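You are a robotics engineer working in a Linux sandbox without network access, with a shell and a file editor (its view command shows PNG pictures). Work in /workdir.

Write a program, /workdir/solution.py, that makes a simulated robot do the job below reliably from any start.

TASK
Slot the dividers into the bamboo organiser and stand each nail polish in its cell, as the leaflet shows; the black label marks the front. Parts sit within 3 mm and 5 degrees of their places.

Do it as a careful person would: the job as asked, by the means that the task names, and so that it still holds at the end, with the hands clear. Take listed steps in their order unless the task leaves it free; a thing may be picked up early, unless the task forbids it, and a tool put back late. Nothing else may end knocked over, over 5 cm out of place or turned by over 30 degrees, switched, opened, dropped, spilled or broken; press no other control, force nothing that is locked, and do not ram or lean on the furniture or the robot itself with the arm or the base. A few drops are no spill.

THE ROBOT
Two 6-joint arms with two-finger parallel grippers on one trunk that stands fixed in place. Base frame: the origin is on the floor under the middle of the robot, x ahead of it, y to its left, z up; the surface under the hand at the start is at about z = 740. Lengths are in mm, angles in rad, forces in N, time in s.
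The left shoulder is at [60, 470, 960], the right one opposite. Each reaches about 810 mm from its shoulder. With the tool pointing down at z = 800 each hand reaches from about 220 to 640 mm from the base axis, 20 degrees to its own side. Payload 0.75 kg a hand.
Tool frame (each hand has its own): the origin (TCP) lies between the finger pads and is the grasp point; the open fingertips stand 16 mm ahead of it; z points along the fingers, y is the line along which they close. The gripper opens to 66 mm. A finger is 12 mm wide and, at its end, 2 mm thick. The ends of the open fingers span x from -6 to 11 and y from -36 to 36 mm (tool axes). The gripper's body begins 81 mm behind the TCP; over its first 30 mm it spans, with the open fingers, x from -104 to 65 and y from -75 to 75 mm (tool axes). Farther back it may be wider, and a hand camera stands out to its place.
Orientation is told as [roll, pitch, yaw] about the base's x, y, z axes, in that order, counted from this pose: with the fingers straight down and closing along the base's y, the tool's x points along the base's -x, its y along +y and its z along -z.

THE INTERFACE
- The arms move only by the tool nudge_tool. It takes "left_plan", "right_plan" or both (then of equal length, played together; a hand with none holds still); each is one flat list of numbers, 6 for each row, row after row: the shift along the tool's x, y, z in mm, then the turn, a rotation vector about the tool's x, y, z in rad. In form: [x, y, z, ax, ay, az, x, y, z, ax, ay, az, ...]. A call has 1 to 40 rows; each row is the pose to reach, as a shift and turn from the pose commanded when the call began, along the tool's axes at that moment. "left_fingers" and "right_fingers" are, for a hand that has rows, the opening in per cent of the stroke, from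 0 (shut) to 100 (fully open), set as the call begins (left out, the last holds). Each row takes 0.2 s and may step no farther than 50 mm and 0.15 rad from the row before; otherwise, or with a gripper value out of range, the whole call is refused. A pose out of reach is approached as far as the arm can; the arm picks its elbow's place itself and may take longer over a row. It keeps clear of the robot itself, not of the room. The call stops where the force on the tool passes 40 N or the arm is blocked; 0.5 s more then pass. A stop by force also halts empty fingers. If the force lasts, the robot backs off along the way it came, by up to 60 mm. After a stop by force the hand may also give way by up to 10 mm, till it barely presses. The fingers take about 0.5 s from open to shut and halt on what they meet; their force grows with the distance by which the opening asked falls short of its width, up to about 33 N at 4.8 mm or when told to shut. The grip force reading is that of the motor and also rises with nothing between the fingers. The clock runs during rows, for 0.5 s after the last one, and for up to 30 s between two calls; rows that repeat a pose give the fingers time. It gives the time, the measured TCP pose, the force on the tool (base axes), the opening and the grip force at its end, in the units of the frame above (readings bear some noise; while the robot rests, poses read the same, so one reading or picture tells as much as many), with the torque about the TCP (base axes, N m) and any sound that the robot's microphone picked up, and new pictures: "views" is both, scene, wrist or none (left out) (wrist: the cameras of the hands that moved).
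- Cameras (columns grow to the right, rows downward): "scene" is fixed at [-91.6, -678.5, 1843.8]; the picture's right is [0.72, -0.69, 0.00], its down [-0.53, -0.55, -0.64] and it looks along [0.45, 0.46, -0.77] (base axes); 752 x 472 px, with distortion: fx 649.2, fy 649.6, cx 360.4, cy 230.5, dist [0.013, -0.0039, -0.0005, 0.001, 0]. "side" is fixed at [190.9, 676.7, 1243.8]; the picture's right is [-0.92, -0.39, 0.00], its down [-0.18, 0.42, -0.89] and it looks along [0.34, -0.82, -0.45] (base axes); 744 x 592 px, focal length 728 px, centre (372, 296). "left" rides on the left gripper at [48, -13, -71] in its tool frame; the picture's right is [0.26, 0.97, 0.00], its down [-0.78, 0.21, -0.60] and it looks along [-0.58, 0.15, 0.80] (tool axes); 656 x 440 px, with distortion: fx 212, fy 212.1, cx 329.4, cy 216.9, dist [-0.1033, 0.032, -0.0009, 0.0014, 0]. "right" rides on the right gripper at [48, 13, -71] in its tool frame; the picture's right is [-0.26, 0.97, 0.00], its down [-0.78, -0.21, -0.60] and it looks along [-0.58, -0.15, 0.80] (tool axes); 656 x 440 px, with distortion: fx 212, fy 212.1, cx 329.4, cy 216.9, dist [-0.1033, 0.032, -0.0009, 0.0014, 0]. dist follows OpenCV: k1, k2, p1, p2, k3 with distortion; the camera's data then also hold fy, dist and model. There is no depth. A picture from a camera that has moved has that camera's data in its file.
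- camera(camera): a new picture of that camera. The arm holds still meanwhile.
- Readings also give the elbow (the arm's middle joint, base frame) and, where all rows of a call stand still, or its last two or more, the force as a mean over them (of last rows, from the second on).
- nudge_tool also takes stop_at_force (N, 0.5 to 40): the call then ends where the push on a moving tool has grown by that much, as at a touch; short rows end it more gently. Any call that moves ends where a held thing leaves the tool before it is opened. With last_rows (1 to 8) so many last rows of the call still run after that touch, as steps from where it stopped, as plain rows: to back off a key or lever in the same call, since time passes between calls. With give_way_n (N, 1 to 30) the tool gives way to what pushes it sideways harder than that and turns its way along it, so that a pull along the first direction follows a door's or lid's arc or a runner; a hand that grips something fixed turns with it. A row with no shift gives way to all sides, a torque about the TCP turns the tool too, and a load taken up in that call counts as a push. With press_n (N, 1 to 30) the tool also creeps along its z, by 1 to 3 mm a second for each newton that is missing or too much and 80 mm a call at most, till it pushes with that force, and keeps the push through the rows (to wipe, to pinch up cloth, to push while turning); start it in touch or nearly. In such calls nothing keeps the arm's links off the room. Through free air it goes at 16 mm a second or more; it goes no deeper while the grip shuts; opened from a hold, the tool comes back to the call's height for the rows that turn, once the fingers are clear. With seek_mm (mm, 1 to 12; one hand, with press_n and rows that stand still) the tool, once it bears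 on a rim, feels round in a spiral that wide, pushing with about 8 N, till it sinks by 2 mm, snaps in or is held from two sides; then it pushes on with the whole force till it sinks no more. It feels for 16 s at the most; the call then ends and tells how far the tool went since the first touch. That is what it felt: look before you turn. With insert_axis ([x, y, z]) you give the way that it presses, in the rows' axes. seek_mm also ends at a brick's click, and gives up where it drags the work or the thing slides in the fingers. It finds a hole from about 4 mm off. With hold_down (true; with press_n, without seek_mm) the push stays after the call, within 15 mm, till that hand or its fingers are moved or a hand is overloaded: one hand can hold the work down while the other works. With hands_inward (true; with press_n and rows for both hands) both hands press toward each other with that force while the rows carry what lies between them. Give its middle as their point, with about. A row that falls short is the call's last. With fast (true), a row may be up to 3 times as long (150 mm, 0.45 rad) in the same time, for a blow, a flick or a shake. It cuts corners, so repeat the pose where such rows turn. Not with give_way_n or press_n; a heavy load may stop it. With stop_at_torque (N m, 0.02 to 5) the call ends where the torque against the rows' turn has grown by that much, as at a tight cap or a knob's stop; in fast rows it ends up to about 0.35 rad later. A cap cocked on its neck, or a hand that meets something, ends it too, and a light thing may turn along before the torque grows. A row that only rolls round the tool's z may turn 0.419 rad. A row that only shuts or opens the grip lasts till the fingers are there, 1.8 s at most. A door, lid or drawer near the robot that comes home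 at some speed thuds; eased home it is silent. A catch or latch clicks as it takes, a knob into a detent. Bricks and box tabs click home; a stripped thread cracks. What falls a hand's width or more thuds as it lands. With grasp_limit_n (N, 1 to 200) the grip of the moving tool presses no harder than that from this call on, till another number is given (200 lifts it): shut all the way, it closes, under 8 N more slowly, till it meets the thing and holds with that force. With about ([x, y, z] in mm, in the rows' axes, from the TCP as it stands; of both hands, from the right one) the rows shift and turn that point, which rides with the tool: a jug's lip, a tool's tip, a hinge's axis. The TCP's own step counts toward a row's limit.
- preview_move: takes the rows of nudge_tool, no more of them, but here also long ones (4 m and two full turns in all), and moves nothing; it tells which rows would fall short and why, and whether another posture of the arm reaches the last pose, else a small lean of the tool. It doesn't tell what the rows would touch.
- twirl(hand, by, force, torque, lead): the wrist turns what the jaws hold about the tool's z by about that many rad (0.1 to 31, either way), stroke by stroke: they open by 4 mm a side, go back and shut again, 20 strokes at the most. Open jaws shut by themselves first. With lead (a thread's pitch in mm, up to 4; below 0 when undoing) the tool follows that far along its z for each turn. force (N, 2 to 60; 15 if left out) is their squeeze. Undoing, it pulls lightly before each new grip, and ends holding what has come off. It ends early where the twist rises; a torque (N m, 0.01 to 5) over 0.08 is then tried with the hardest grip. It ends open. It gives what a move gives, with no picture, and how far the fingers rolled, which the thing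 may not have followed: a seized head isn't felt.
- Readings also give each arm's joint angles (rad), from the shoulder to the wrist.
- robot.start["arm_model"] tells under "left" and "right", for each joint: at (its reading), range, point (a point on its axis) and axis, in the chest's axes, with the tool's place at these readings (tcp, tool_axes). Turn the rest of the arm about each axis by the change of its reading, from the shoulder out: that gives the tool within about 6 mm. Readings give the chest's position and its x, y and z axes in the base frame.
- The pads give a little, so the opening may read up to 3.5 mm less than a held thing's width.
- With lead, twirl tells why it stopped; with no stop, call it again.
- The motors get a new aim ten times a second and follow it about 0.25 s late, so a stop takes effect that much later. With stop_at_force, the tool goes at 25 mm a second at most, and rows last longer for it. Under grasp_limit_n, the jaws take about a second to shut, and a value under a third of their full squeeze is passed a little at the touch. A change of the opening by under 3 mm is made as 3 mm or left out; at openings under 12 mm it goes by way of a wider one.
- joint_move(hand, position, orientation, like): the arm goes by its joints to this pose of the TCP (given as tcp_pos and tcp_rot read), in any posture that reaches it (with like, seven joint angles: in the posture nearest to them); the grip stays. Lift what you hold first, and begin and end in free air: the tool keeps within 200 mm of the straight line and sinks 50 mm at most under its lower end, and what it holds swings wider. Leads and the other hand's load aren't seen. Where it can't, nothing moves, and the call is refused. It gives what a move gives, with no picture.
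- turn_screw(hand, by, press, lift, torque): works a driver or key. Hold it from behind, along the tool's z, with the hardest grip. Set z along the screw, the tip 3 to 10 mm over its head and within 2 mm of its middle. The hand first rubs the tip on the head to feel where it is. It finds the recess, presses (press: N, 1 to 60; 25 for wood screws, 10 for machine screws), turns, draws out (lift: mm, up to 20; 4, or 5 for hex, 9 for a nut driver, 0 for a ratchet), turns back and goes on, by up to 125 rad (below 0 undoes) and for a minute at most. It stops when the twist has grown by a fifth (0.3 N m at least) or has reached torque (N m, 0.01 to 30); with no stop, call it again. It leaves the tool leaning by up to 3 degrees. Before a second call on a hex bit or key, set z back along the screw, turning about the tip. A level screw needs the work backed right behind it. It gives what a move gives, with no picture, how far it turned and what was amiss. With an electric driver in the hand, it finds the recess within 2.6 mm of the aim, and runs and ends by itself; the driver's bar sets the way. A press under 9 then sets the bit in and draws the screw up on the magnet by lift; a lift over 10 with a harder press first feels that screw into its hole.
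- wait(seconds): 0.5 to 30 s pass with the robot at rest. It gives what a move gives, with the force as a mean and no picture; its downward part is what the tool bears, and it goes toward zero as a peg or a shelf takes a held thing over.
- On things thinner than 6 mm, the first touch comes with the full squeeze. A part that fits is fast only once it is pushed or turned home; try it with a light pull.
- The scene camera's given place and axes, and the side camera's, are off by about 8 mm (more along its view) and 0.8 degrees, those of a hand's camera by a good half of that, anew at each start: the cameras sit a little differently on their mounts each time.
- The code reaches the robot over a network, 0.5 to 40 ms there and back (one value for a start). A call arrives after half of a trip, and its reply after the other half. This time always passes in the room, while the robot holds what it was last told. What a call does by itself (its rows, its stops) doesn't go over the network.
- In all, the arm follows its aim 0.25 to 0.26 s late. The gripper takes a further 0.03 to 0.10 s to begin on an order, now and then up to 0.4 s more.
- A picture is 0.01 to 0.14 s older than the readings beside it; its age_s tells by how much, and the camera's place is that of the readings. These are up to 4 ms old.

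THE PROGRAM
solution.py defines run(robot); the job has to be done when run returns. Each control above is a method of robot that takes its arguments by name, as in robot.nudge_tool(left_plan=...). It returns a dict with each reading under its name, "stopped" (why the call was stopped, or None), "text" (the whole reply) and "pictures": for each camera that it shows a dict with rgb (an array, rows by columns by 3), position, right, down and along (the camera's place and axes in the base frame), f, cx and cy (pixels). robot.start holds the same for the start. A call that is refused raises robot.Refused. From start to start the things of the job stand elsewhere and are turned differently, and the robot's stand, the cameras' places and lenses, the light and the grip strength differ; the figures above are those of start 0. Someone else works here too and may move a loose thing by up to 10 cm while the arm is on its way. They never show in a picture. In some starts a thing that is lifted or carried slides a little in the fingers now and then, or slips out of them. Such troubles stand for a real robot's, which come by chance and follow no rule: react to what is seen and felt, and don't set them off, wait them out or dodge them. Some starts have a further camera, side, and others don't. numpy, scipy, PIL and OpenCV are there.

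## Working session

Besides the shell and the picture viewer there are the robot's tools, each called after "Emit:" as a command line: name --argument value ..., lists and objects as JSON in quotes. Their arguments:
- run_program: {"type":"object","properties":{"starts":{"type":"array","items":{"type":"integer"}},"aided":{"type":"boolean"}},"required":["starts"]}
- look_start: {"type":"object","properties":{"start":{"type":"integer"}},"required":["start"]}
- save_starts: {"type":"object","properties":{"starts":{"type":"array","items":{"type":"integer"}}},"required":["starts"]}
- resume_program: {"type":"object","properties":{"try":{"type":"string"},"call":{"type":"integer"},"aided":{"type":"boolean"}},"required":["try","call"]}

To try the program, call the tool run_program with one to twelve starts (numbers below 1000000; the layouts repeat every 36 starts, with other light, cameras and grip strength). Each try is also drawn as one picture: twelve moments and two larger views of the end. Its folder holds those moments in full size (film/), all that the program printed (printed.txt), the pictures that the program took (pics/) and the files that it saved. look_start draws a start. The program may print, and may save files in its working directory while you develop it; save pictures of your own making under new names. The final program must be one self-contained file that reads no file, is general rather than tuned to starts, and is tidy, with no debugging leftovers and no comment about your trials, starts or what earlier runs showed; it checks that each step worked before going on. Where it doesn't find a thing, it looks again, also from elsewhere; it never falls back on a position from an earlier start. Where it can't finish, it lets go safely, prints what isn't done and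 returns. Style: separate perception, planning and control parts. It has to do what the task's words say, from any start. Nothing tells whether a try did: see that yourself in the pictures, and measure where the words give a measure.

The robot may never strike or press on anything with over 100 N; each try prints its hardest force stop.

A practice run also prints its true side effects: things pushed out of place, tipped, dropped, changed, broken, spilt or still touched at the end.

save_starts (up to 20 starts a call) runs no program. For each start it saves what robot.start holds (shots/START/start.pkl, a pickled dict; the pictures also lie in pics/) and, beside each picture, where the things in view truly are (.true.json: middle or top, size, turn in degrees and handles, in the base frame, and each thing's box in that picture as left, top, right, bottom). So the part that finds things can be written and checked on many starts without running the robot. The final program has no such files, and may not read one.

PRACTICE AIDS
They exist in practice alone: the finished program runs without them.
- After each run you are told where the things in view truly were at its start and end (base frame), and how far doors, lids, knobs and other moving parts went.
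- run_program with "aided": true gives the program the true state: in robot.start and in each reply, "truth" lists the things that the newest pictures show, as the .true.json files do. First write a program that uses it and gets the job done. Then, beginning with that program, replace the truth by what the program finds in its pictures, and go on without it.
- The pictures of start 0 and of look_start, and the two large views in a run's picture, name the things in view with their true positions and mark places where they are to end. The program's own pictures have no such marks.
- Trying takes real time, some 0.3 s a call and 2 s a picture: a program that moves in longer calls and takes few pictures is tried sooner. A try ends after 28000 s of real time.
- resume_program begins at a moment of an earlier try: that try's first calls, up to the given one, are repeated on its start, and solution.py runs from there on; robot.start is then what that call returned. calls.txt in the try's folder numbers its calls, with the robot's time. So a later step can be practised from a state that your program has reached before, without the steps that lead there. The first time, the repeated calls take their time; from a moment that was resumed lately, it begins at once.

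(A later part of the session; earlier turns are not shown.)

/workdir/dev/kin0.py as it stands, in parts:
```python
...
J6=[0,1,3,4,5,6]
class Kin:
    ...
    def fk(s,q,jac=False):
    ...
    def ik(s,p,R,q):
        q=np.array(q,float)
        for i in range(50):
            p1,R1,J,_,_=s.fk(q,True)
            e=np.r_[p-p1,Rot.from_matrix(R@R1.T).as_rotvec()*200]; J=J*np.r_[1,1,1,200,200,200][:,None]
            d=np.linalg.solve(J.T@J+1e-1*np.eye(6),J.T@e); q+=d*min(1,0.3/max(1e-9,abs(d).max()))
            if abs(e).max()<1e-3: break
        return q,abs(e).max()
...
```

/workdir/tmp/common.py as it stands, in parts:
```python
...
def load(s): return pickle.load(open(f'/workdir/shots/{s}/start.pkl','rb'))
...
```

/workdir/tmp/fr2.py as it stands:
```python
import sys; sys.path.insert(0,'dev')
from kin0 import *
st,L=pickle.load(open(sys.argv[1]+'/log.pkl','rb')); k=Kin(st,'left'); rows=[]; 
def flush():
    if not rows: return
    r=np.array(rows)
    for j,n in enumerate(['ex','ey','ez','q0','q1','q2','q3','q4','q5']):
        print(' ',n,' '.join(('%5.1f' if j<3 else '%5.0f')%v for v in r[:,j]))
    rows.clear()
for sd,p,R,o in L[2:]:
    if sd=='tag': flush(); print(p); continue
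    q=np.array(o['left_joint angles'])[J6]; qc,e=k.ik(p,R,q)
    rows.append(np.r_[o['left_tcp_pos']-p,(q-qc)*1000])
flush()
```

```bash
cd /workdir; python3 tmp/fr2.py $(ls -d runs/*_start4 | tail -1)
```

```text
zero
  ex  -1.4  -1.4  -1.3  -1.5  -1.5  -1.5  -1.4  -1.4
  ey   1.9   1.7   1.6   1.3   1.1   1.0   1.0   0.9
  ez   3.5   3.6   3.6   3.5   3.5   3.5   3.5   3.5
  q0     0     0     0     0     0     0     0     0
  q1   -16   -16   -16   -16   -16   -16   -16   -14
  q2    17    15    15    15    13    13    13    13
  q3     2     2     2     2     2     2     2     2
  q4    -5    -5    -5    -5    -5    -5    -5    -5
  q5    -3    -3    -3    -3    -3    -3    -3    -3
tiny
  ex  -1.4  -1.2  -1.2  -1.2  -1.2  -1.2  -1.2  -1.2
  ey   0.8   0.8   0.8   0.7   0.7   0.6   0.6   0.5
  ez   3.5   3.7   3.7   3.7   3.6   3.6   3.6   3.5
  q0     0     0     0     0     0     0     0     0
  q1   -14   -14   -14   -14   -14   -14   -14   -12
  q2    12    12    12    12    12    12    10    10
  q3     2     2     2     2     2     2     2     2
  q4    -5    -3    -3    -3    -3    -3    -3    -3
  q5    -3    -3    -3    -3    -3    -3    -3    -3
x.3
  ex  -1.5  -1.8  -1.4  -1.8  -2.0  -1.4  -1.1  -0.7  -0.8  -1.0  -1.2  -1.4  -1.7  -1.0  -1.2  -1.4
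  ey   0.5   0.5   0.6   0.8   0.7   0.5   0.4   0.1   0.0  -0.1  -0.2  -0.2  -0.3   0.4   0.3   0.2
  ez   3.5   3.5   3.6   2.6   2.7   2.7   2.7   3.0   3.1   3.2   3.2   3.3   3.2   2.2   2.3   2.3
  q0     1     1    -0     0     1     1     1     1    -0     0     1     1     2     0     1     1
  q1   -12   -13   -14   -12   -13   -12   -11    -9    -8    -8    -9   -10   -10    -8    -8    -9
  q2    11    12    13    12    13    11     8     6     5     6     7     6     7     6     7     8
  q3     2     2     2     2     2     2     2     2     2     2     2     2     2     2     2     2
  q4    -3    -4    -4    -5    -5    -5    -3    -2    -2    -3    -3    -1    -2    -2    -3    -3
  q5    -3    -2    -2    -1    -1    -0    -2    -3    -3    -2    -2    -1    -1    -2    -2    -1
x-1
  ex  -0.3   0.7   1.5   2.0   1.9   1.5   0.7   1.1   1.1   1.9   1.6   0.8
  ey   0.1   0.1   0.2   0.0  -1.0  -0.3   0.2   1.2   1.6   1.7   1.4   1.6
  ez   2.3   2.2   2.0   1.8   1.7   0.3  -1.2  -3.1  -3.6  -3.7  -4.1  -5.7
  q0    -0    -2    -4    -5    -3    -4    -3    -5    -5    -6    -5    -3
  q1    -7    -5    -3    -1     0     2     4     6     8    10    11    13
  q2     3     0    -3    -6    -9    -6    -5    -1    -2    -4    -6    -2
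  q3     2     2     2     2     2     2     3     3     3     3     3    -0
  q4    -2    -0     1     3     4     6     5     2     3     5     4     1
  q5    -3    -5    -6    -8    -8    -7    -7    -9    -9   -11    -9    -5
yaw
  ex   0.7   0.7   0.5  -0.0  -0.1  -0.1  -0.3  -0.1  -0.1  -0.2  -0.2   0.1
  ey   1.7   1.7   1.7   1.4   1.4   1.4   1.4   1.5   1.6   1.6   1.6   1.6
  ez  -5.7  -5.8  -5.8  -5.7  -5.7  -5.7  -5.6  -5.5  -5.5  -5.5  -5.4  -5.2
  q0    -3    -3    -3    -1    -1    -1    -1    -1    -1    -1     0     0
  q1    13    13    13    11    11    11    11    11    11    11    11    11
  q2    -2    -2    -2    -2     0     0     0     0     0     0     0     0
  q3    -0    -0    -2    -2    -2    -2    -2    -3    -3    -3    -3    -5
  q4     1     0     0     0     0     0     0     0     1     1     1     1
  q5    -7    -9     1    -1    -3    -5    -7     2    -0    -2    -4     1
down2
  ex   0.1   0.7   0.9   1.1   1.3   1.6   1.7   1.9   1.4   1.4   1.2   1.4   1.4   1.7   1.6   1.5
  ey   1.5   1.1   0.3  -0.1  -0.8  -1.1  -1.4  -1.4  -0.9  -1.1  -0.4  -1.0  -1.3  -1.6  -1.6  -1.5
  ez  -3.1  -1.4   0.7   2.6   4.6   6.5   7.5   7.5   7.7   8.4   7.2   7.2   6.9   7.3   7.4   7.5
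  q0     0     0     0     0     0     0     0     0     0     0     0     0     0     0     0     0
  q1     8     5     2    -1    -4    -7   -10   -13   -12   -15   -14   -12   -11   -11   -13   -12
  q2    -4    -6    -8    -8   -10   -11   -10    -7    -5    -4    -5    -4    -6    -7    -5    -6
  q3    -5    -5    -5    -5    -5    -5    -3    -3    -3    -3    -3    -3    -3    -3    -3    -3
  q4     6     8     9    11    12    14    12     8     8     9     8     8     8     7     6     8
  q5     4     4     4     4     4     4     4     4     3     3     3     3     3     3     3     3
slow
  ex   1.4   1.9   1.8   1.1   1.7   1.6
  ey  -1.1  -1.7  -2.0  -0.7  -1.5  -1.9
  ez   6.2   7.1   6.0   6.8   6.3   6.4
  q0     0     0     0     0     0     0
  q1    -8   -10    -9   -11    -9    -8
  q2    -8    -9    -7    -5    -7    -9
  q3    -3    -3    -3    -3    -4    -4
  q4    11    10     5    14    11    11
  q5     3     3     3     3     3     3
up
  ex   1.5   1.2   0.4  -0.7  -1.4  -1.8  -2.5  -2.9  -3.2  -3.1  -2.9  -3.1  -3.0  -2.9
  ey  -1.8  -1.0   0.3   1.9   3.0   3.7   4.8   5.6   6.0   5.8   6.1   6.0   5.9   5.7
  ez   3.2   0.1  -3.0  -5.9  -8.6 -11.7 -14.2 -16.7 -17.5 -17.8 -17.1 -17.9 -17.9 -18.5
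  q0     0     0     0     0     0     0     0     0     0     0    -1    -1    -1    -1
  q1    -2     3     8    14    17    23    28    33    35    35    33    34    36    35
  q2    -6    -5    -4    -2    -1     1     2     2     2     4     4     3     3     3
  q3    -4    -4    -3    -3    -3    -3    -3    -3    -3    -3    -3    -3    -3    -3
  q4     4    -0    -0     3     2     3     1     3     4     1     1     3     3     2
  q5     3     3     3     3     3     3     3     3     4     3     4     4     4     4
sof
  ex  -1.7   0.3   1.5   1.5   1.5   1.6
  ey   3.7   0.4  -1.3  -1.5  -1.7  -1.7
  ez  -9.9  -2.1   4.5   7.9   7.4   6.0
  q0     0     0     0     0     0     0
  q1    22     8    -5   -14   -13    -8
  q2    -3    -9    -8    -5    -5    -6
  q3    -3    -3    -3    -3    -4    -4
  q4    10    10     8     8     6     7
  q5     4     4     3     3     3     3
```

```bash
cd /workdir
cat > tmp/fr3.py <<'EOF'
import sys; sys.path.insert(0,'dev')
from kin0 import *
np.set_printoptions(precision=1,suppress=True,linewidth=200)
def torque(k,q):
    p,R,J,Ax,Pt=k.fk(q,True)
    ms=[(0.8,(Pt[1]+Pt[2])/2,2),(0.8,(Pt[2]+Pt[4])/2,3),(0.9,Pt[4]+R@[-15,0,90],6)]
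    return np.array([sum(m*9.81e-3*np.cross(c-Pt[j],[0,0,-1])@Ax[j] for m,c,n in ms if j<n) for j in range(6)])
for s in (0,30,4,11):
    st,L=pickle.load(open(f'runs/004_start{s}/log.pkl','rb'))
    for side in('right','left'):
        k=Kin(st,side); D=[]; qp=None
        for i,(sd,p,R,o) in enumerate(L):
            if sd!=side: continue
            extra=[l for l in o['text'].split('\n') if not l.startswith(('time','left_','right_','chest','left joints','right joints'))]
            if extra and not o['pictures']: print(s,i,extra)
            elif len(extra)>1: print(s,i,[e[:200] for e in extra])
            q=np.array(o[side+'_joint angles'])[J6]; qc,e=k.ik(p,R,q)
            if qp is not None and o['pictures']: D.append((q-qc,torque(k,q),q-qp))
            qp=q
        D=np.array(D); out=[]
        for j in range(6):
            m=abs(D[:,2,j])>0.03; sg=np.sign(D[m,2,j])
            A=np.c_[D[m,1,j],-sg]; x=np.linalg.solve(A.T@A+np.diag([.05,1e-6]),A.T@D[m,0,j]*1000)
            out.append('%5.1f %4.1f (%.1f)'%(*x,np.std(D[m,0,j]*1000-A@x)))
        print(s,side[0],' | '.join(out))
print(D[:,1].mean(0),D[:,1].std(0))
EOF
python3 tmp/fr3.py | cut -c1-330
```

```text
0 r   0.0  2.6 (1.8) |   0.7 13.2 (9.0) |  -0.5  2.8 (5.9) |  -0.3  2.0 (5.7) |   4.1  1.2 (5.1) |   2.2  4.2 (4.9)
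0 l   0.0  1.6 (1.6) |  -0.2  8.7 (10.1) |   0.4  5.4 (6.7) |   1.7  0.3 (2.5) |   6.1  3.2 (5.2) |  -3.3  2.3 (3.0)
30 27 ['right hand out of reach, approached as far as the arm can: row 3 (row 3: the arm is stretched; short by 4.0 mm and 0.017 rad)']
30 r   0.0  1.3 (2.4) |   1.2 15.0 (20.0) |   1.6  0.1 (37.5) |  -3.8  0.4 (3.9) | -18.1  2.4 (23.2) |   4.5  3.2 (5.6)
30 l   0.0  2.2 (2.0) |   1.2 15.4 (4.2) |  -1.2  9.7 (13.8) |  -5.5 -0.0 (3.7) |   6.2  6.6 (8.7) |   3.4  1.7 (3.5)
4 r   0.0  2.0 (2.4) |   1.1 12.9 (10.1) |   0.8  9.3 (6.7) | -21.2  1.7 (3.2) | -17.4  6.1 (5.1) |  -7.4  1.1 (4.4)
4 l   0.0  1.5 (1.4) |   1.3 17.2 (10.8) |  -1.1  3.5 (8.4) |   1.6  1.5 (4.2) |  17.0  2.3 (7.5) |   2.4  3.2 (3.5)
11 r   0.0  2.3 (0.9) |   0.4 17.5 (11.3) |   1.3 -5.3 (18.8) |   6.0 -1.8 (4.7) |   2.3 -4.5 (10.4) |  -5.0  2.0 (4.0)
11 116 ['left hand out of reach, approached as far as the arm can: row 10 (row 10: joint 2 at its end (1 is at the shoulder); short by 12.0 mm and 0.087 rad)']
11 118 ['left hand out of reach, approached as far as the arm can: row 3 (row 3: the arm is stretched; short by 10.0 mm and 0.0 rad)']
11 l   0.0  3.0 (2.2) |   0.9 16.1 (8.7) |   1.1  4.1 (37.2) | -23.6  4.7 (4.5) |  24.1 -0.1 (22.7) |   9.5  1.6 (5.2)
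[ 0.   9.   3.9  0.1  0.2 -0. ] [0.  0.8 0.1 0.2 0.1 0. ]
```

```bash
cd /workdir; ls; cat dev/kin0.py; wc -l dev/*.py
```

```text
dev
pics
runs
shots
solution.py
src
start0
tmp
import numpy as np, pickle
from scipy.spatial.transform import Rotation as Rot
R0=np.diag([-1.,1,-1])
def rmat(rpy): return Rot.from_euler('xyz',rpy).as_matrix()@R0
def rv(w): return Rot.from_rotvec(w).as_matrix()
J6=[0,1,3,4,5,6]
class Kin:
    def __init__(s,start,side):
        m=start['arm_model'][side]
        s.at=np.array(m['at'])[J6]; s.pt=np.array(m['point'])[J6]+np.array([0,0,960.]); s.ax=np.array(m['axis'])[J6]
        s.ax/=np.linalg.norm(s.ax,axis=1)[:,None]
        s.tcp=np.array(m['tcp'])+np.array([0,0,960.]); u,_,v=np.linalg.svd(np.array(m['tool_axes']).T); s.R=u@v
    def fk(s,q,jac=False):
        R=np.eye(3); t=np.zeros(3); A=[];P=[]
        for a,p,d in zip(s.ax,s.pt,q-s.at):
            A.append(R@a); P.append(R@p+t)
            r=rv(a*d); t=R@(p-r@p)+t; R=R@r
        p=R@s.tcp+t; Rt=R@s.R
        if jac:
            A=np.array(A);P=np.array(P)
            return p,Rt,np.vstack([np.cross(A,p-P).T,A.T]),A,P
        return p,Rt
    def ik(s,p,R,q):
        q=np.array(q,float)
        for i in range(50):
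            p1,R1,J,_,_=s.fk(q,True)
            e=np.r_[p-p1,Rot.from_matrix(R@R1.T).as_rotvec()*200]; J=J*np.r_[1,1,1,200,200,200][:,None]
            d=np.linalg.solve(J.T@J+1e-1*np.eye(6),J.T@e); q+=d*min(1,0.3/max(1e-9,abs(d).max()))
            if abs(e).max()<1e-3: break
        return q,abs(e).max()
LOG=[]
class Arm:
    def __init__(s,robot,side):
        s.r=robot; s.side=side; s.last=robot.start; s.k=Kin(robot.start,side)
        s.p=np.array(robot.start[side+'_tcp_pos'],float); s.R=rmat(robot.start[side+'_tcp_rot'])
    def go(s,p,R,step=30,hold=1,fingers=None,quiet=False,**kw):
        p=np.array(p,float)
        d=s.R.T@(p-s.p); w=Rot.from_matrix(s.R.T@R).as_rotvec()
        n=int(max(1,np.ceil(np.linalg.norm(d)/step),np.ceil(np.linalg.norm(w)/0.12)))
        rows=[np.r_[d,w]*min(1,(i+1)/n) for i in range(n+hold)]
        a={s.side+'_plan':[float(v) for r in rows for v in r]}
        if fingers is not None: a[s.side+'_fingers']=fingers
        o=s.r.nudge_tool(**a,**kw)
        s.p=p; s.R=R; s.last=o
        pm=np.array(o[s.side+'_tcp_pos']); Rm=rmat(o[s.side+'_tcp_rot'])
        if not quiet or o['stopped']: print(s.side,'t',o['time'],'cmd',p.round(1),'err',(pm-p).round(1),'rot',np.degrees(Rot.from_matrix(Rm@R.T).as_rotvec()).round(2),'F',o[s.side+'_ft_force'],'w',o[s.side+'_gripper_width'],o['stopped'])
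        LOG.append((s.side,p,R,dict(o)))
        return o
  296 dev/core.py
   48 dev/kin0.py
  344 total
```

```bash
cd /workdir; cat dev/core.py
```

```text
import cv2
import numpy as np
from scipy.spatial.transform import Rotation

X, Y, Z = np.eye(3)

def unit(v):
    v = np.asarray(v, float)
    return v / np.maximum(np.linalg.norm(v, axis=-1, keepdims=True), 1e-9)

def pose(position=(0, 0, 0), rotation=None):
    result = np.eye(4)
    result[:3, 3] = position
    if rotation is not None:
        result[:3, :3] = rotation
    return result

def turn(axis, angle):
    return Rotation.from_rotvec(np.asarray(axis, float) * angle).as_matrix()

def inverse(a):
    return pose(-a[:3, :3].T @ a[:3, 3], a[:3, :3].T)

def apply(a, points):
    return np.asarray(points, float) @ a[:3, :3].T + a[:3, 3]

def twist_pose(twist):
    return pose(twist[:3], Rotation.from_rotvec(twist[3:]).as_matrix())

def pose_twist(a):
    return np.r_[a[:3, 3], Rotation.from_matrix(a[:3, :3]).as_rotvec()]

def freedom(frame, shift, rotation):
    """Twists (columns) for one sigma of shift along and turn about the axes of a frame."""
    axes, origin = frame[:3, :3], frame[:3, 3]
    shift, rotation = np.broadcast_to(shift, 3), np.radians(np.broadcast_to(rotation, 3))
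    columns = [np.r_[axes[:, i] * shift[i], 0, 0, 0] for i in range(3) if shift[i]]
    columns += [np.r_[np.cross(origin, axes[:, i]), axes[:, i]] * rotation[i] for i in range(3) if rotation[i]]
    return np.array(columns).T

TOP, OUTLINE, BORDER, DARK = range(4)

class Shape:
    def __init__(self):
        self.boxes, self.rows = [], []
        self.tags = []
    def box(self, low, high):
        self.boxes.append(np.sort([low, high], axis=0))
    def edge(self, a, b, face, other, kind, tag=''):
        a, b = np.array(a, float), np.array(b, float)
        length = np.linalg.norm(b - a)
        if length < 1.5: return
        count = max(1, int(length - 1))
        along = (b - a) / length
        for s in (np.arange(count) - (count - 1) / 2) + length / 2:
            self.rows.append(np.r_[a + along * s, along, face, other, kind])
            self.tags.append(tag)
    def done(self):
        rows = np.array(self.rows)
        self.points, self.along, self.face, self.other = (rows[:, i:i + 3] for i in (0, 3, 6, 9))
        self.kind = rows[:, 12].astype(int)
        self.boxes = np.array(self.boxes, float).reshape(-1, 2, 3)
        self.tags = np.array(self.tags)
        return self
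    def hides(self, eye, points):
        if not len(self.boxes): return np.zeros(len(points), bool)
        ray = points - eye
        ray[np.abs(ray) < 1e-9] = 1e-9
        t = (self.boxes[None] - eye) / ray[:, None, None, :]
        enter, leave = t.min(2).max(2), t.max(2).min(2)
        return ((enter < leave) & (enter < 1) & (leave > 0)).any(1)

def segments(low, high, centres, width):
    ends = [low] + [c + s * width / 2 for c in centres for s in (-1, 1)] + [high]
    return list(zip(ends[::2], ends[1::2]))

PITCH = 51.0
def organiser_shape(half=(111.5,137.), wall=8., rib=4., top=46., rib_top=46., floor=6., groove=8.0):
    shape = Shape()
    for axis in (0, 1):
        n, t = np.eye(3)[axis], np.eye(3)[1 - axis]
        out, span = half[axis], half[1 - axis]
        slots = (np.arange(4 - axis) - (3 - axis) / 2) * PITCH
        for sign in (-1, 1):
            m = n * sign
            shape.box(m * out - t * span, m * (out - wall) + t * span + Z * top)
            shape.edge(m * out - t * span + Z * top, m * out + t * span + Z * top, Z, m, TOP,'outer%d'%axis)
            shape.edge(m * out - t * span + 2 * Z, m * out + t * span + 2 * Z, m, -Z, OUTLINE,'foot%d'%axis)
            inner = out - wall - rib
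            parts = segments(-(span - wall - rib), span - wall - rib, slots, groove)
            for i, (a, b) in enumerate(parts):
                shape.box(m * inner + t * a, m * (out - wall) + t * b + Z * rib_top)
                shape.edge(m * inner + t * a + Z * rib_top, m * inner + t * b + Z * rib_top, Z, -m, TOP,'inner%d'%axis)
                shape.edge(m * inner + t * a + Z * floor, m * inner + t * b + Z * floor, -m, -Z, BORDER,'floor%d'%axis)
                for end, way, used in ((a, -1, i > 0), (b, 1, i < len(parts) - 1)):
                    if used:
                        shape.edge(m * inner + t * end + Z * rib_top, m * (out - wall) + t * end + Z * rib_top, Z, t * way, TOP,'groove%d'%axis)
    return shape.done()

FINGER_PARTS = [np.array(p, float) for p in (
    [(10, 0, 15), (0, 0, 15), (10, 2, 15), (24, 20, -42), (24, 3, -42), (-22, 5, -53), (-22, 20, -53)],
    [(31, 3, -51), (31, 26, -51), (24, 22, -42), (32, 27, -59), (28, 27, -67), (-22, 5, -53), (-22, 5, -68), (22, 3, -70), (22, 30, -70)])]

class View:
    def __init__(self, picture):
        self.rgb = picture['rgb'].astype(np.float32)
        self.focal = np.array([picture['f'], picture.get('fy', picture['f'])])
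        self.centre = np.array([picture['cx'], picture['cy']])
        self.dist = np.array(picture.get('dist', np.zeros(5)), float)
        axes = np.array([picture['right'], picture['down'], picture['along']]).T
        self.told = pose(picture['position'], Rotation.from_matrix(axes).as_matrix())
        self.free = np.zeros(self.rgb.shape[:2], np.uint8)
        self.free[3:-3, 3:-3] = 1
    def project(self, points):
        depth = np.maximum(points[..., 2], 1e-3)
        x, y = np.clip(points[..., 0] / depth, -20, 20), np.clip(points[..., 1] / depth, -20, 20)
        k1, k2, p1, p2, k3 = self.dist
        r2 = x * x + y * y
        s = np.minimum(r2, 6.0)
        gain = 1 + s * (k1 + s * (k2 + s * k3))
        return np.stack([x * gain + 2 * p1 * x * y + p2 * (r2 + 2 * x * x),
                         y * gain + p1 * (r2 + 2 * y * y) + 2 * p2 * x * y], -1) * self.focal + self.centre
    def sample(self, pixels, image=None):
        pixels = pixels.astype(np.float32)
        return cv2.remap(self.rgb if image is None else image, pixels[..., 0], pixels[..., 1], cv2.INTER_LINEAR, borderMode=cv2.BORDER_REPLICATE)
    def is_free(self, pixels):
        height, width = self.free.shape
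        u = np.clip(np.round(pixels[..., 0]), 0, width - 1).astype(int)
        v = np.clip(np.round(pixels[..., 1]), 0, height - 1).astype(int)
        return self.free[v, u] > 0
    def mask_fingers(self, tool, opening, margin=6):
        mask = np.zeros_like(self.free)
        for sign in (-1, 1):
            for part in FINGER_PARTS:
                corners = apply(tool, (part + Y * opening / 2) * (1, sign, 1))
                mix = np.linspace(0, 1, 7)[:, None, None, None]
                points = (corners[:, None] * mix + corners[None] * (1 - mix)).reshape(-1, 3)
                pixels = np.clip(self.project(points[points[:, 2] > 3]), -3000, 3000)
                cv2.fillConvexPoly(mask, cv2.convexHull(pixels.astype(np.int32)), 1)
        self.free[cv2.dilate(mask, np.ones((2 * margin + 1,) * 2, np.uint8)) > 0] = 0

class Samples:
    """The visible edge points of a shape at a pose, and what the picture shows across them."""
    STEP = 0.5
    def __init__(self, view, shape, place, others, reach, spacing=3.0):
        eye = inverse(place)[:3, 3]
        to_eye = unit(eye - shape.points)
        facing, other_facing = (to_eye * shape.face).sum(1), (to_eye * shape.other).sum(1)
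        kind = shape.kind
        keep = (facing > 0.03) & ((kind != OUTLINE) | (other_facing < 0.02)) | (kind == DARK)
        points = apply(place, shape.points)
        pixels = view.project(points)
        keep &= (points[:, 2] > 8) & view.is_free(pixels)
        index = np.flatnonzero(keep)
        tangent = view.project(apply(place, shape.points[index] + 0.2 * shape.along[index])) - pixels[index]
        travelled = np.cumsum(np.linalg.norm(tangent, axis=1) * 5 / spacing).astype(int)
        chosen = np.diff(travelled, prepend=-1) > 0
        index, tangent = index[chosen], unit(tangent[chosen])
        lifted = shape.points[index] + 0.3 * shape.face[index] + 0.3 * shape.other[index] * (kind[index] != BORDER)[:, None]
        seen = ~shape.hides(eye, lifted)
        for other, other_place in others:
            relative = inverse(other_place) @ place
            seen &= ~other.hides(apply(relative, eye), apply(relative, lifted))
        index, tangent = index[seen], tangent[seen]
        self.index, self.points, self.pixels = index, points[index], pixels[index]
        self.count = len(index)
        if not self.count: return
        normal = tangent[:, ::-1] * (1, -1)
        inward = view.project(apply(place, shape.points[index] - 0.2 * shape.other[index])) - self.pixels
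        self.normal = normal = normal * np.where((normal * inward).sum(1) < 0, -1, 1)[:, None]
        slope = np.stack([((view.project(self.points + 0.01 * a) - self.pixels) * normal).sum(1) * 100 for a in (X, Y, Z)], 1)
        self.jacobian = np.hstack([slope, np.cross(self.points, slope)])
        steps = int(reach / self.STEP) + 1
        self.offsets = np.arange(-steps, steps + 1) * self.STEP
        line = self.pixels[:, None] + normal[:, None] * (np.arange(-steps - 2, steps + 3) * self.STEP)[None, :, None]
        colour = sum(view.sample(line + tangent[:, None] * s) for s in (-1.2, 0, 1.2)) / 3
        light = np.log(colour[..., :2].mean(2) + 20)
        warm = np.log((colour[..., 0] + 20) / (colour[..., 2] + 20))
        d_light, d_warm = light[:, 4:] - light[:, :-4], warm[:, 4:] - warm[:, :-4]
        kind = kind[index][:, None]
        plain = (kind == TOP) & (other_facing[index] > 0.05)[:, None]
        lighter = np.maximum(np.where(kind == DARK, -d_light, d_light), 0) * np.where((kind == TOP) | (kind == DARK), 1, 0)
        warmer = np.maximum(d_warm, 0) * np.where(plain | (kind == DARK), 0, 1.3)
        contrast = np.hypot(lighter, warmer)
        self.usable = view.is_free(line[:, 2:-2])
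        self.response = np.where(self.usable, contrast ** 2 / (contrast ** 2 + 0.15 ** 2), 0.3)
        step = np.linalg.norm(colour[:, 3:-1] - colour[:, 1:-3] + 0.5 * (colour[:, 4:] - colour[:, :-4]), axis=2)
        self.sharpness = step * (contrast > 0.05) * self.usable
    def peaks(self):
        s = self.sharpness
        is_peak = (s[:, 1:-1] >= s[:, :-2]) & (s[:, 1:-1] > s[:, 2:]) & (s[:, :-2] > 0) & (s[:, 2:] > 0)
        merit = is_peak * self.response[:, 1:-1] * s[:, 1:-1] ** 0.5 * np.exp(-0.5 * (self.offsets[1:-1] / self.offsets[-1] * 1.5) ** 2)
        k = merit.argmax(1) + 1
        row = np.arange(self.count)
        a, b, c = s[row, k - 1], s[row, k], s[row, k + 1]
        found = merit[row, k - 1] > 0
        fine = np.where(found, 0.5 * (a - c) / np.minimum(a - 2 * b + c, -1e-6), 0)
        return self.offsets[k] + fine * self.STEP, self.response[row, k] * found

class Fit:
    pass

def search(view, shape, place, basis, others, rng):
    """Coarse stage: the pose within the prior whose edges respond best."""
    probe = Samples(view, shape, place, others, 1, 6.0)
    if probe.count < 8: return place
    reach = float(np.clip(2.5 * np.percentile(np.linalg.norm(probe.jacobian @ basis, axis=1), 80), 3, 70))
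    samples = Samples(view, shape, place, others, reach, 5.0)
    effect = samples.jacobian @ basis / samples.STEP
    middle, rows = len(samples.offsets) // 2, np.arange(samples.count)
    size = basis.shape[1]
    curvature, axes = np.linalg.eigh(effect.T @ effect / samples.count * samples.STEP ** 2)
    cloud = rng.standard_normal((1500, size))
    blur = reach / 7
    while True:
        smooth = cv2.dilate(samples.response.astype(np.float32), np.ones((1, 2 * int(blur) + 1), np.uint8))
        smooth = cv2.GaussianBlur(smooth, (0, 1), max(blur / samples.STEP * 0.7, 0.5))
        smooth[:, [0, -1]] = 0.1
        for _ in range(2):
            columns = np.clip(np.rint(cloud @ effect.T).astype(int) + middle, 0, 2 * middle)
            score = smooth[rows, columns].mean(1) - 0.003 * (cloud ** 2).sum(1)
            best = cloud[np.argsort(-score)[:60]]
            spread = axes / np.sqrt(np.maximum(curvature, 0) / (0.5 * blur) ** 2 + 6)
            cloud = np.vstack([best, np.repeat(best, 9, 0) + rng.standard_normal((540, size)) @ spread.T])
        if blur < 1: return twist_pose(basis @ best[0]) @ place
        blur *= 0.65

def fit(view, shape, guess, basis, others=(), rounds=(1.0, 0.3), attached=()):
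    rng = np.random.default_rng(0)
    place = guess
    def around(): return list(others) + [(s, place @ p) for s, p in attached]
    for scale in rounds:
        place = search(view, shape, place, basis * scale, around(), rng)
    z = np.linalg.lstsq(basis * np.r_[1,1,1,150,150,150][:,None], pose_twist(place @ inverse(guess))* np.r_[1,1,1,150,150,150], rcond=None)[0]
    result = Fit()
    result.pose, result.share, result.count, result.covariance = place, 0.0, 0, basis @ basis.T
    for reach, tolerance in ((4, 2.0), (3, 1.2), (2, 0.8), (2, 0.6)):
        samples = Samples(view, shape, place, around(), reach)
        if samples.count < 8: return result
        offset, strength = samples.peaks()
        effect = samples.jacobian @ basis
        move = np.zeros(len(z))
        for _ in range(4):
            residual = offset - effect @ move
            weight = strength / (1 + (residual / tolerance) ** 2) ** 2 / 1.0 ** 2
            normal = effect.T @ (effect * weight[:, None]) + np.eye(len(z))
            move = np.linalg.solve(normal, effect.T @ (weight * offset) - z)
        z += move
        place = twist_pose(basis @ move) @ place
    residual = offset - effect @ move
    good = (strength > 0.3) & (np.abs(residual) < 1.0)
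    result.pose, result.count, result.share = place, int(good.sum()), float(good.mean())
    result.covariance = basis @ np.linalg.inv(normal) @ basis.T
    result.samples, result.residual, result.good, result.z, result.weight = samples, residual, good, z, weight
    return result

def draw(view, fits, scale=1):
    im = view.rgb[:, :, ::-1].astype(np.uint8).copy()
    cs,_=cv2.findContours(1-view.free,cv2.RETR_LIST,cv2.CHAIN_APPROX_NONE); cv2.drawContours(im,cs,-1,(255,0,255),1)
    im = cv2.resize(im, None, fx=scale, fy=scale, interpolation=cv2.INTER_CUBIC)
    for f in fits:
        if not hasattr(f,'samples'): continue
        for p, g in zip(f.samples.pixels, f.good):
            cv2.circle(im, tuple(int(round(16*v)) for v in (p + 0.5) * scale - 0.5), 12 if scale<2 else 18, (255, 0, 0) if g else (0, 0, 255), -1, cv2.LINE_AA, 4)
    return im

def divider_shape(long, mouth=8.0, notch=5.7, height=40., thick=5.):
    """origin: middle of the top edge; x along."""
    shape = Shape()
    half, t = (128.5 if long else 103.0), thick/2
    slots = (np.arange(4) - 1.5) * PITCH if long else (np.arange(3) - 1) * PITCH
    whole = [(-half, half)]
    for a, b in (segments(-half, half, slots, notch) if long else whole): shape.box((a, -t, -height/2), (b, t, 0))
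    for a, b in (whole if long else segments(-half, half, slots, notch)): shape.box((a, -t, -height), (b, t, -height/2))
    for a, b in (segments(-half, half, slots, mouth) if long else whole):
        for s in (-1, 1):
            shape.edge((a, s * t, 0), (b, s * t, 0), Z, s * Y, TOP,'top')
        for end, s in ((a, -1), (b, 1)):
            shape.edge((end, -t, 0), (end, t, 0), Z, s * X, TOP,'topend' if abs(end)==half else 'mouth')
    for s in (-1, 1):
        for a, b in (whole if long else segments(-half, half, slots, mouth)):
            shape.edge((a, s * t, -height), (b, s * t, -height), s * Y, -Z, OUTLINE,'bottom')
        for e in (-1, 1):
            ends = (e * half, s * t, -height + 2), (e * half, s * t, 0)
            shape.edge(*ends, s * Y, e * X, OUTLINE,'end')
            shape.edge(*ends, e * X, s * Y, OUTLINE,'end2')
    return shape.done()

def joined(parts):
    shape = Shape()
    for part, place in parts:
        r = place[:3, :3]
        shape.rows += list(np.c_[apply(place, part.points), part.along @ r.T, part.face @ r.T, part.other @ r.T, part.kind])
        shape.tags += list(part.tags)
        shape.boxes += [np.sort(apply(place, b), axis=0) for b in part.boxes]
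    return shape.done()
```

View /workdir/start0/pics/000_scene.png

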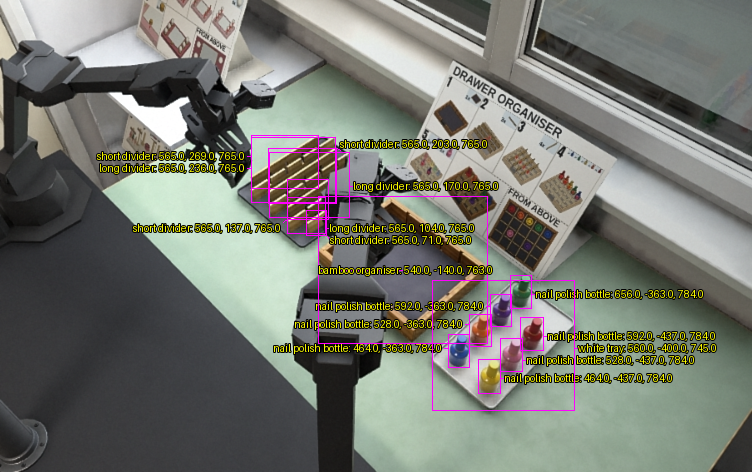

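```bash
cd /workdir; cat tmp/t3.py; cat tmp/t1.py; cat tmp/common.py; cat tmp/mont.py; ls runs; ls runs/004_start0 runs/004_start0/pics | head -70; ls tmp
```

```text
import sys,time; sys.path.insert(0,'dev')
from core import *
import pickle
from kin0 import rmat,Kin,J6
np.set_printoptions(precision=1,suppress=True,linewidth=200)
res=pickle.load(open('tmp/fits2.pkl','rb'))
for s,oy in ((0,-140),(30,60),(4,-40),(11,10)):
    st,L=pickle.load(open(f'runs/004_start{s}/log.pkl','rb')); W=pose((540,oy,740))
    for side in('right','left'):
        k=Kin(st,side); A=[];b=[]; 
        for s1,i,sd,share,count,T,cov in res:
            if s1!=s or sd!=side: continue
            o=L[i][3]; v=View(o['pictures'][side]); tool=pose(o[side+'_tcp_pos'],rmat(o[side+'_tcp_rot'])); tc=inverse(v.told)@tool
            tt=W@inverse(T)@tc; e=np.r_[tt[:3,3]-tool[:3,3],pose_twist(tt@inverse(tool))[3:]]
            q=np.array(o[side+'_joint angles'])[J6]; p,R,J,Ax,Pt=k.fk(q,True)
            qp=np.array(L[i-1][3][side+'_joint angles'])[J6]
            # gravity torques
            ms=[(0.8,(Pt[1]+Pt[2])/2,2),(0.8,(Pt[2]+Pt[4])/2,3),(0.9,Pt[4]+R[:,2]*90,6)]
            tau=np.array([sum(m*9.81e-3*np.cross(c-Pt[j],[0,0,-1])@Ax[j] for m,c,n in ms if j<n) for j in range(6)])
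            M=np.vstack([R,np.zeros((3,3))]); Mr=np.vstack([np.cross(R.T,R@[-48,0,71]).T,R])
            A.append(np.hstack([J*1e-3,M,Mr*1e-3,J[:,1:5]*tau[1:5]*1e-3,J*np.sign(q-qp)*1e-3])); b.append(e)
        A=np.array(A); b=np.array(b); w=np.r_[1,1,1,200,200,200]
        for name,cols in (('off+mount',12),('+sag',16),('+play',22)):
            sig=np.r_[[30]*6,[4]*3,[8]*3,[10]*4,[8]*6][:cols]
            Aw=(A[:,:,:cols]*w[None,:,None]).reshape(-1,cols); bw=(b*w).ravel()
            x=np.linalg.solve(Aw.T@Aw+np.diag(1/sig**2.),Aw.T@bw); r=(b-A[:,:,:cols]@x)
            print(s,side,name,'rms',np.r_[r[:,:3].std(0),np.degrees(r[:,3:].std(0))],*( [x[:6],x[6:9],x[9:12],x[12:16],x[16:]] if cols==22 else []))
import sys,time; sys.path.insert(0,'dev')
from core import *
import pickle
from kin0 import rmat
np.set_printoptions(precision=1,suppress=True,linewidth=200)
ORG=organiser_shape()
res=[]
for s,oy in ((0,-140),(30,60),(4,-40),(11,10)):
    st,L=pickle.load(open(f'runs/004_start{s}/log.pkl','rb'))
    W=pose((540,oy,740)); ims=[]
    for i,(side,p,R,o) in enumerate(L):
        if not o['pictures']: continue
        v=View(o['pictures'][side]); tool=pose(o[side+'_tcp_pos'],rmat(o[side+'_tcp_rot']))
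        tc=inverse(v.told)@tool
        v.mask_fingers(tc,o[side+'_gripper_width'],10)
        t=time.time()
        f=fit(v,ORG,inverse(v.told)@W,freedom(tc@pose((0,0,-60)),6,3),rounds=(1,0.5,0.2))
        cam=W@inverse(f.pose); tt=cam@tc
        e=np.r_[tt[:3,3]-tool[:3,3],np.degrees(pose_twist(tt@inverse(tool))[3:])]
        if s==0: print(s,side,i,'%.2f %d %.2fs'%(f.share,f.count,time.time()-t),e)
        res.append((s,i,side,f.share,f.count,f.pose))
        im=draw(v,[f]); cv2.putText(im,'%d %.2f'%(i,f.share),(5,20),0,0.7,(0,0,255),2); ims.append(cv2.resize(im,None,fx=.6,fy=.6,interpolation=cv2.INTER_AREA))
    print(s,np.round([r[3]*100 for r in res if r[0]==s]))
    if s==0: cv2.imwrite('tmp/a.png',np.vstack([np.hstack(ims[::2][i:i+5]) for i in range(0,20,5)]))
pickle.dump(res,open('tmp/fits.pkl','wb'))
import pickle, cv2, numpy as np, json, glob
def load(s): return pickle.load(open(f'/workdir/shots/{s}/start.pkl','rb'))
def truth(s):
    th={}
    for f in glob.glob(f'/workdir/shots/{s}/pics/*.true.json'):
        for t in json.load(open(f))['things']:
            th[(t['name'],tuple(t['centre']))]=t
    return list(th.values())
def proj(p,X):
    X=np.asarray(X,float)
    R=np.array([p['right'],p['down'],p['along']])
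    c=(X-np.array(p['position']))@R.T
    x=c[...,0]/c[...,2]; y=c[...,1]/c[...,2]
    k=p.get('dist',np.zeros(5)); r2=x*x+y*y
    a=1+k[0]*r2+k[1]*r2**2+k[4]*r2**3
    xd=x*a+2*k[2]*x*y+k[3]*(r2+2*x*x); yd=y*a+k[2]*(r2+2*y*y)+2*k[3]*x*y
    return np.stack([p['f']*xd+p['cx'],p.get('fy',p['f'])*yd+p['cy']],-1)
def ortho(p,z,x0,x1,y0,y1,res=1.0):
    xs=np.arange(x1,x0,-res); ys=np.arange(y1,y0,-res)
    X,Y=np.meshgrid(xs,ys,indexing='ij')
    uv=proj(p,np.stack([X,Y,np.full_like(X,z)],-1)).astype(np.float32)
    return cv2.remap(p['rgb'][:,:,::-1],uv[...,0],uv[...,1],cv2.INTER_LINEAR)
import sys, cv2, numpy as np, os
# usage: mont.py cols scale files...
cols=int(sys.argv[1]); sc=float(sys.argv[2]); fs=sys.argv[3:]
ims=[]
for f in fs:
    im=cv2.imread(f); im=cv2.resize(im,None,fx=sc,fy=sc,interpolation=cv2.INTER_CUBIC if sc>1 else cv2.INTER_AREA)
    cv2.putText(im,os.path.basename(f)[:-4],(5,18),0,0.6,(0,0,255),2); ims.append(im)
h=max(i.shape[0] for i in ims); w=max(i.shape[1] for i in ims)
ims=[cv2.copyMakeBorder(i,0,h-i.shape[0],0,w-i.shape[1],0) for i in ims]
while len(ims)%cols: ims.append(np.zeros_like(ims[0]))
cv2.imwrite('/workdir/tmp/a.png',np.vstack([np.hstack(ims[i:i+cols]) for i in range(0,len(ims),cols)]))
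003_start3
004_start0
004_start11
004_start30
004_start4
005_start4
runs/004_start0:
calls.txt
film
film.png
log.pkl
pics
printed.txt
solution.py

runs/004_start0/pics:
000_left.json
000_left.png
000_right.json
000_right.png
000_scene.json
000_scene.png
000_side.json
000_side.png
004_right.json
004_right.png
005_right.json
005_right.png
008_right.json
008_right.png
011_right.json
011_right.png
012_right.json
012_right.png
014_right.json
014_right.png
015_right.json
015_right.png
017_right.json
017_right.png
019_right.json
019_right.png
023_right.json
023_right.png
025_right.json
025_right.png
027_right.json
027_right.png
030_right.json
030_right.png
032_right.json
032_right.png
035_right.json
035_right.png
038_right.json
038_right.png
039_right.json
039_right.png
041_right.json
041_right.png
042_right.json
042_right.png
044_right.json
044_right.png
046_right.json
046_right.png
049_right.json
049_right.png
092_left.json
092_left.png
094_left.json
094_left.png
095_left.json
095_left.png
096_left.json
096_left.png
a.png
common.py
fing.py
fing2.py
fits.pkl
fits2.pkl
fr.py
fr2.py
fr3.py
m0.png
m1.png
m2.png
mont.py
montage.py
rect0.npy
rect26.npy
rect66.npy
t1.py
t2.py
t3.py
t4.py
t5.py
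z.py
```

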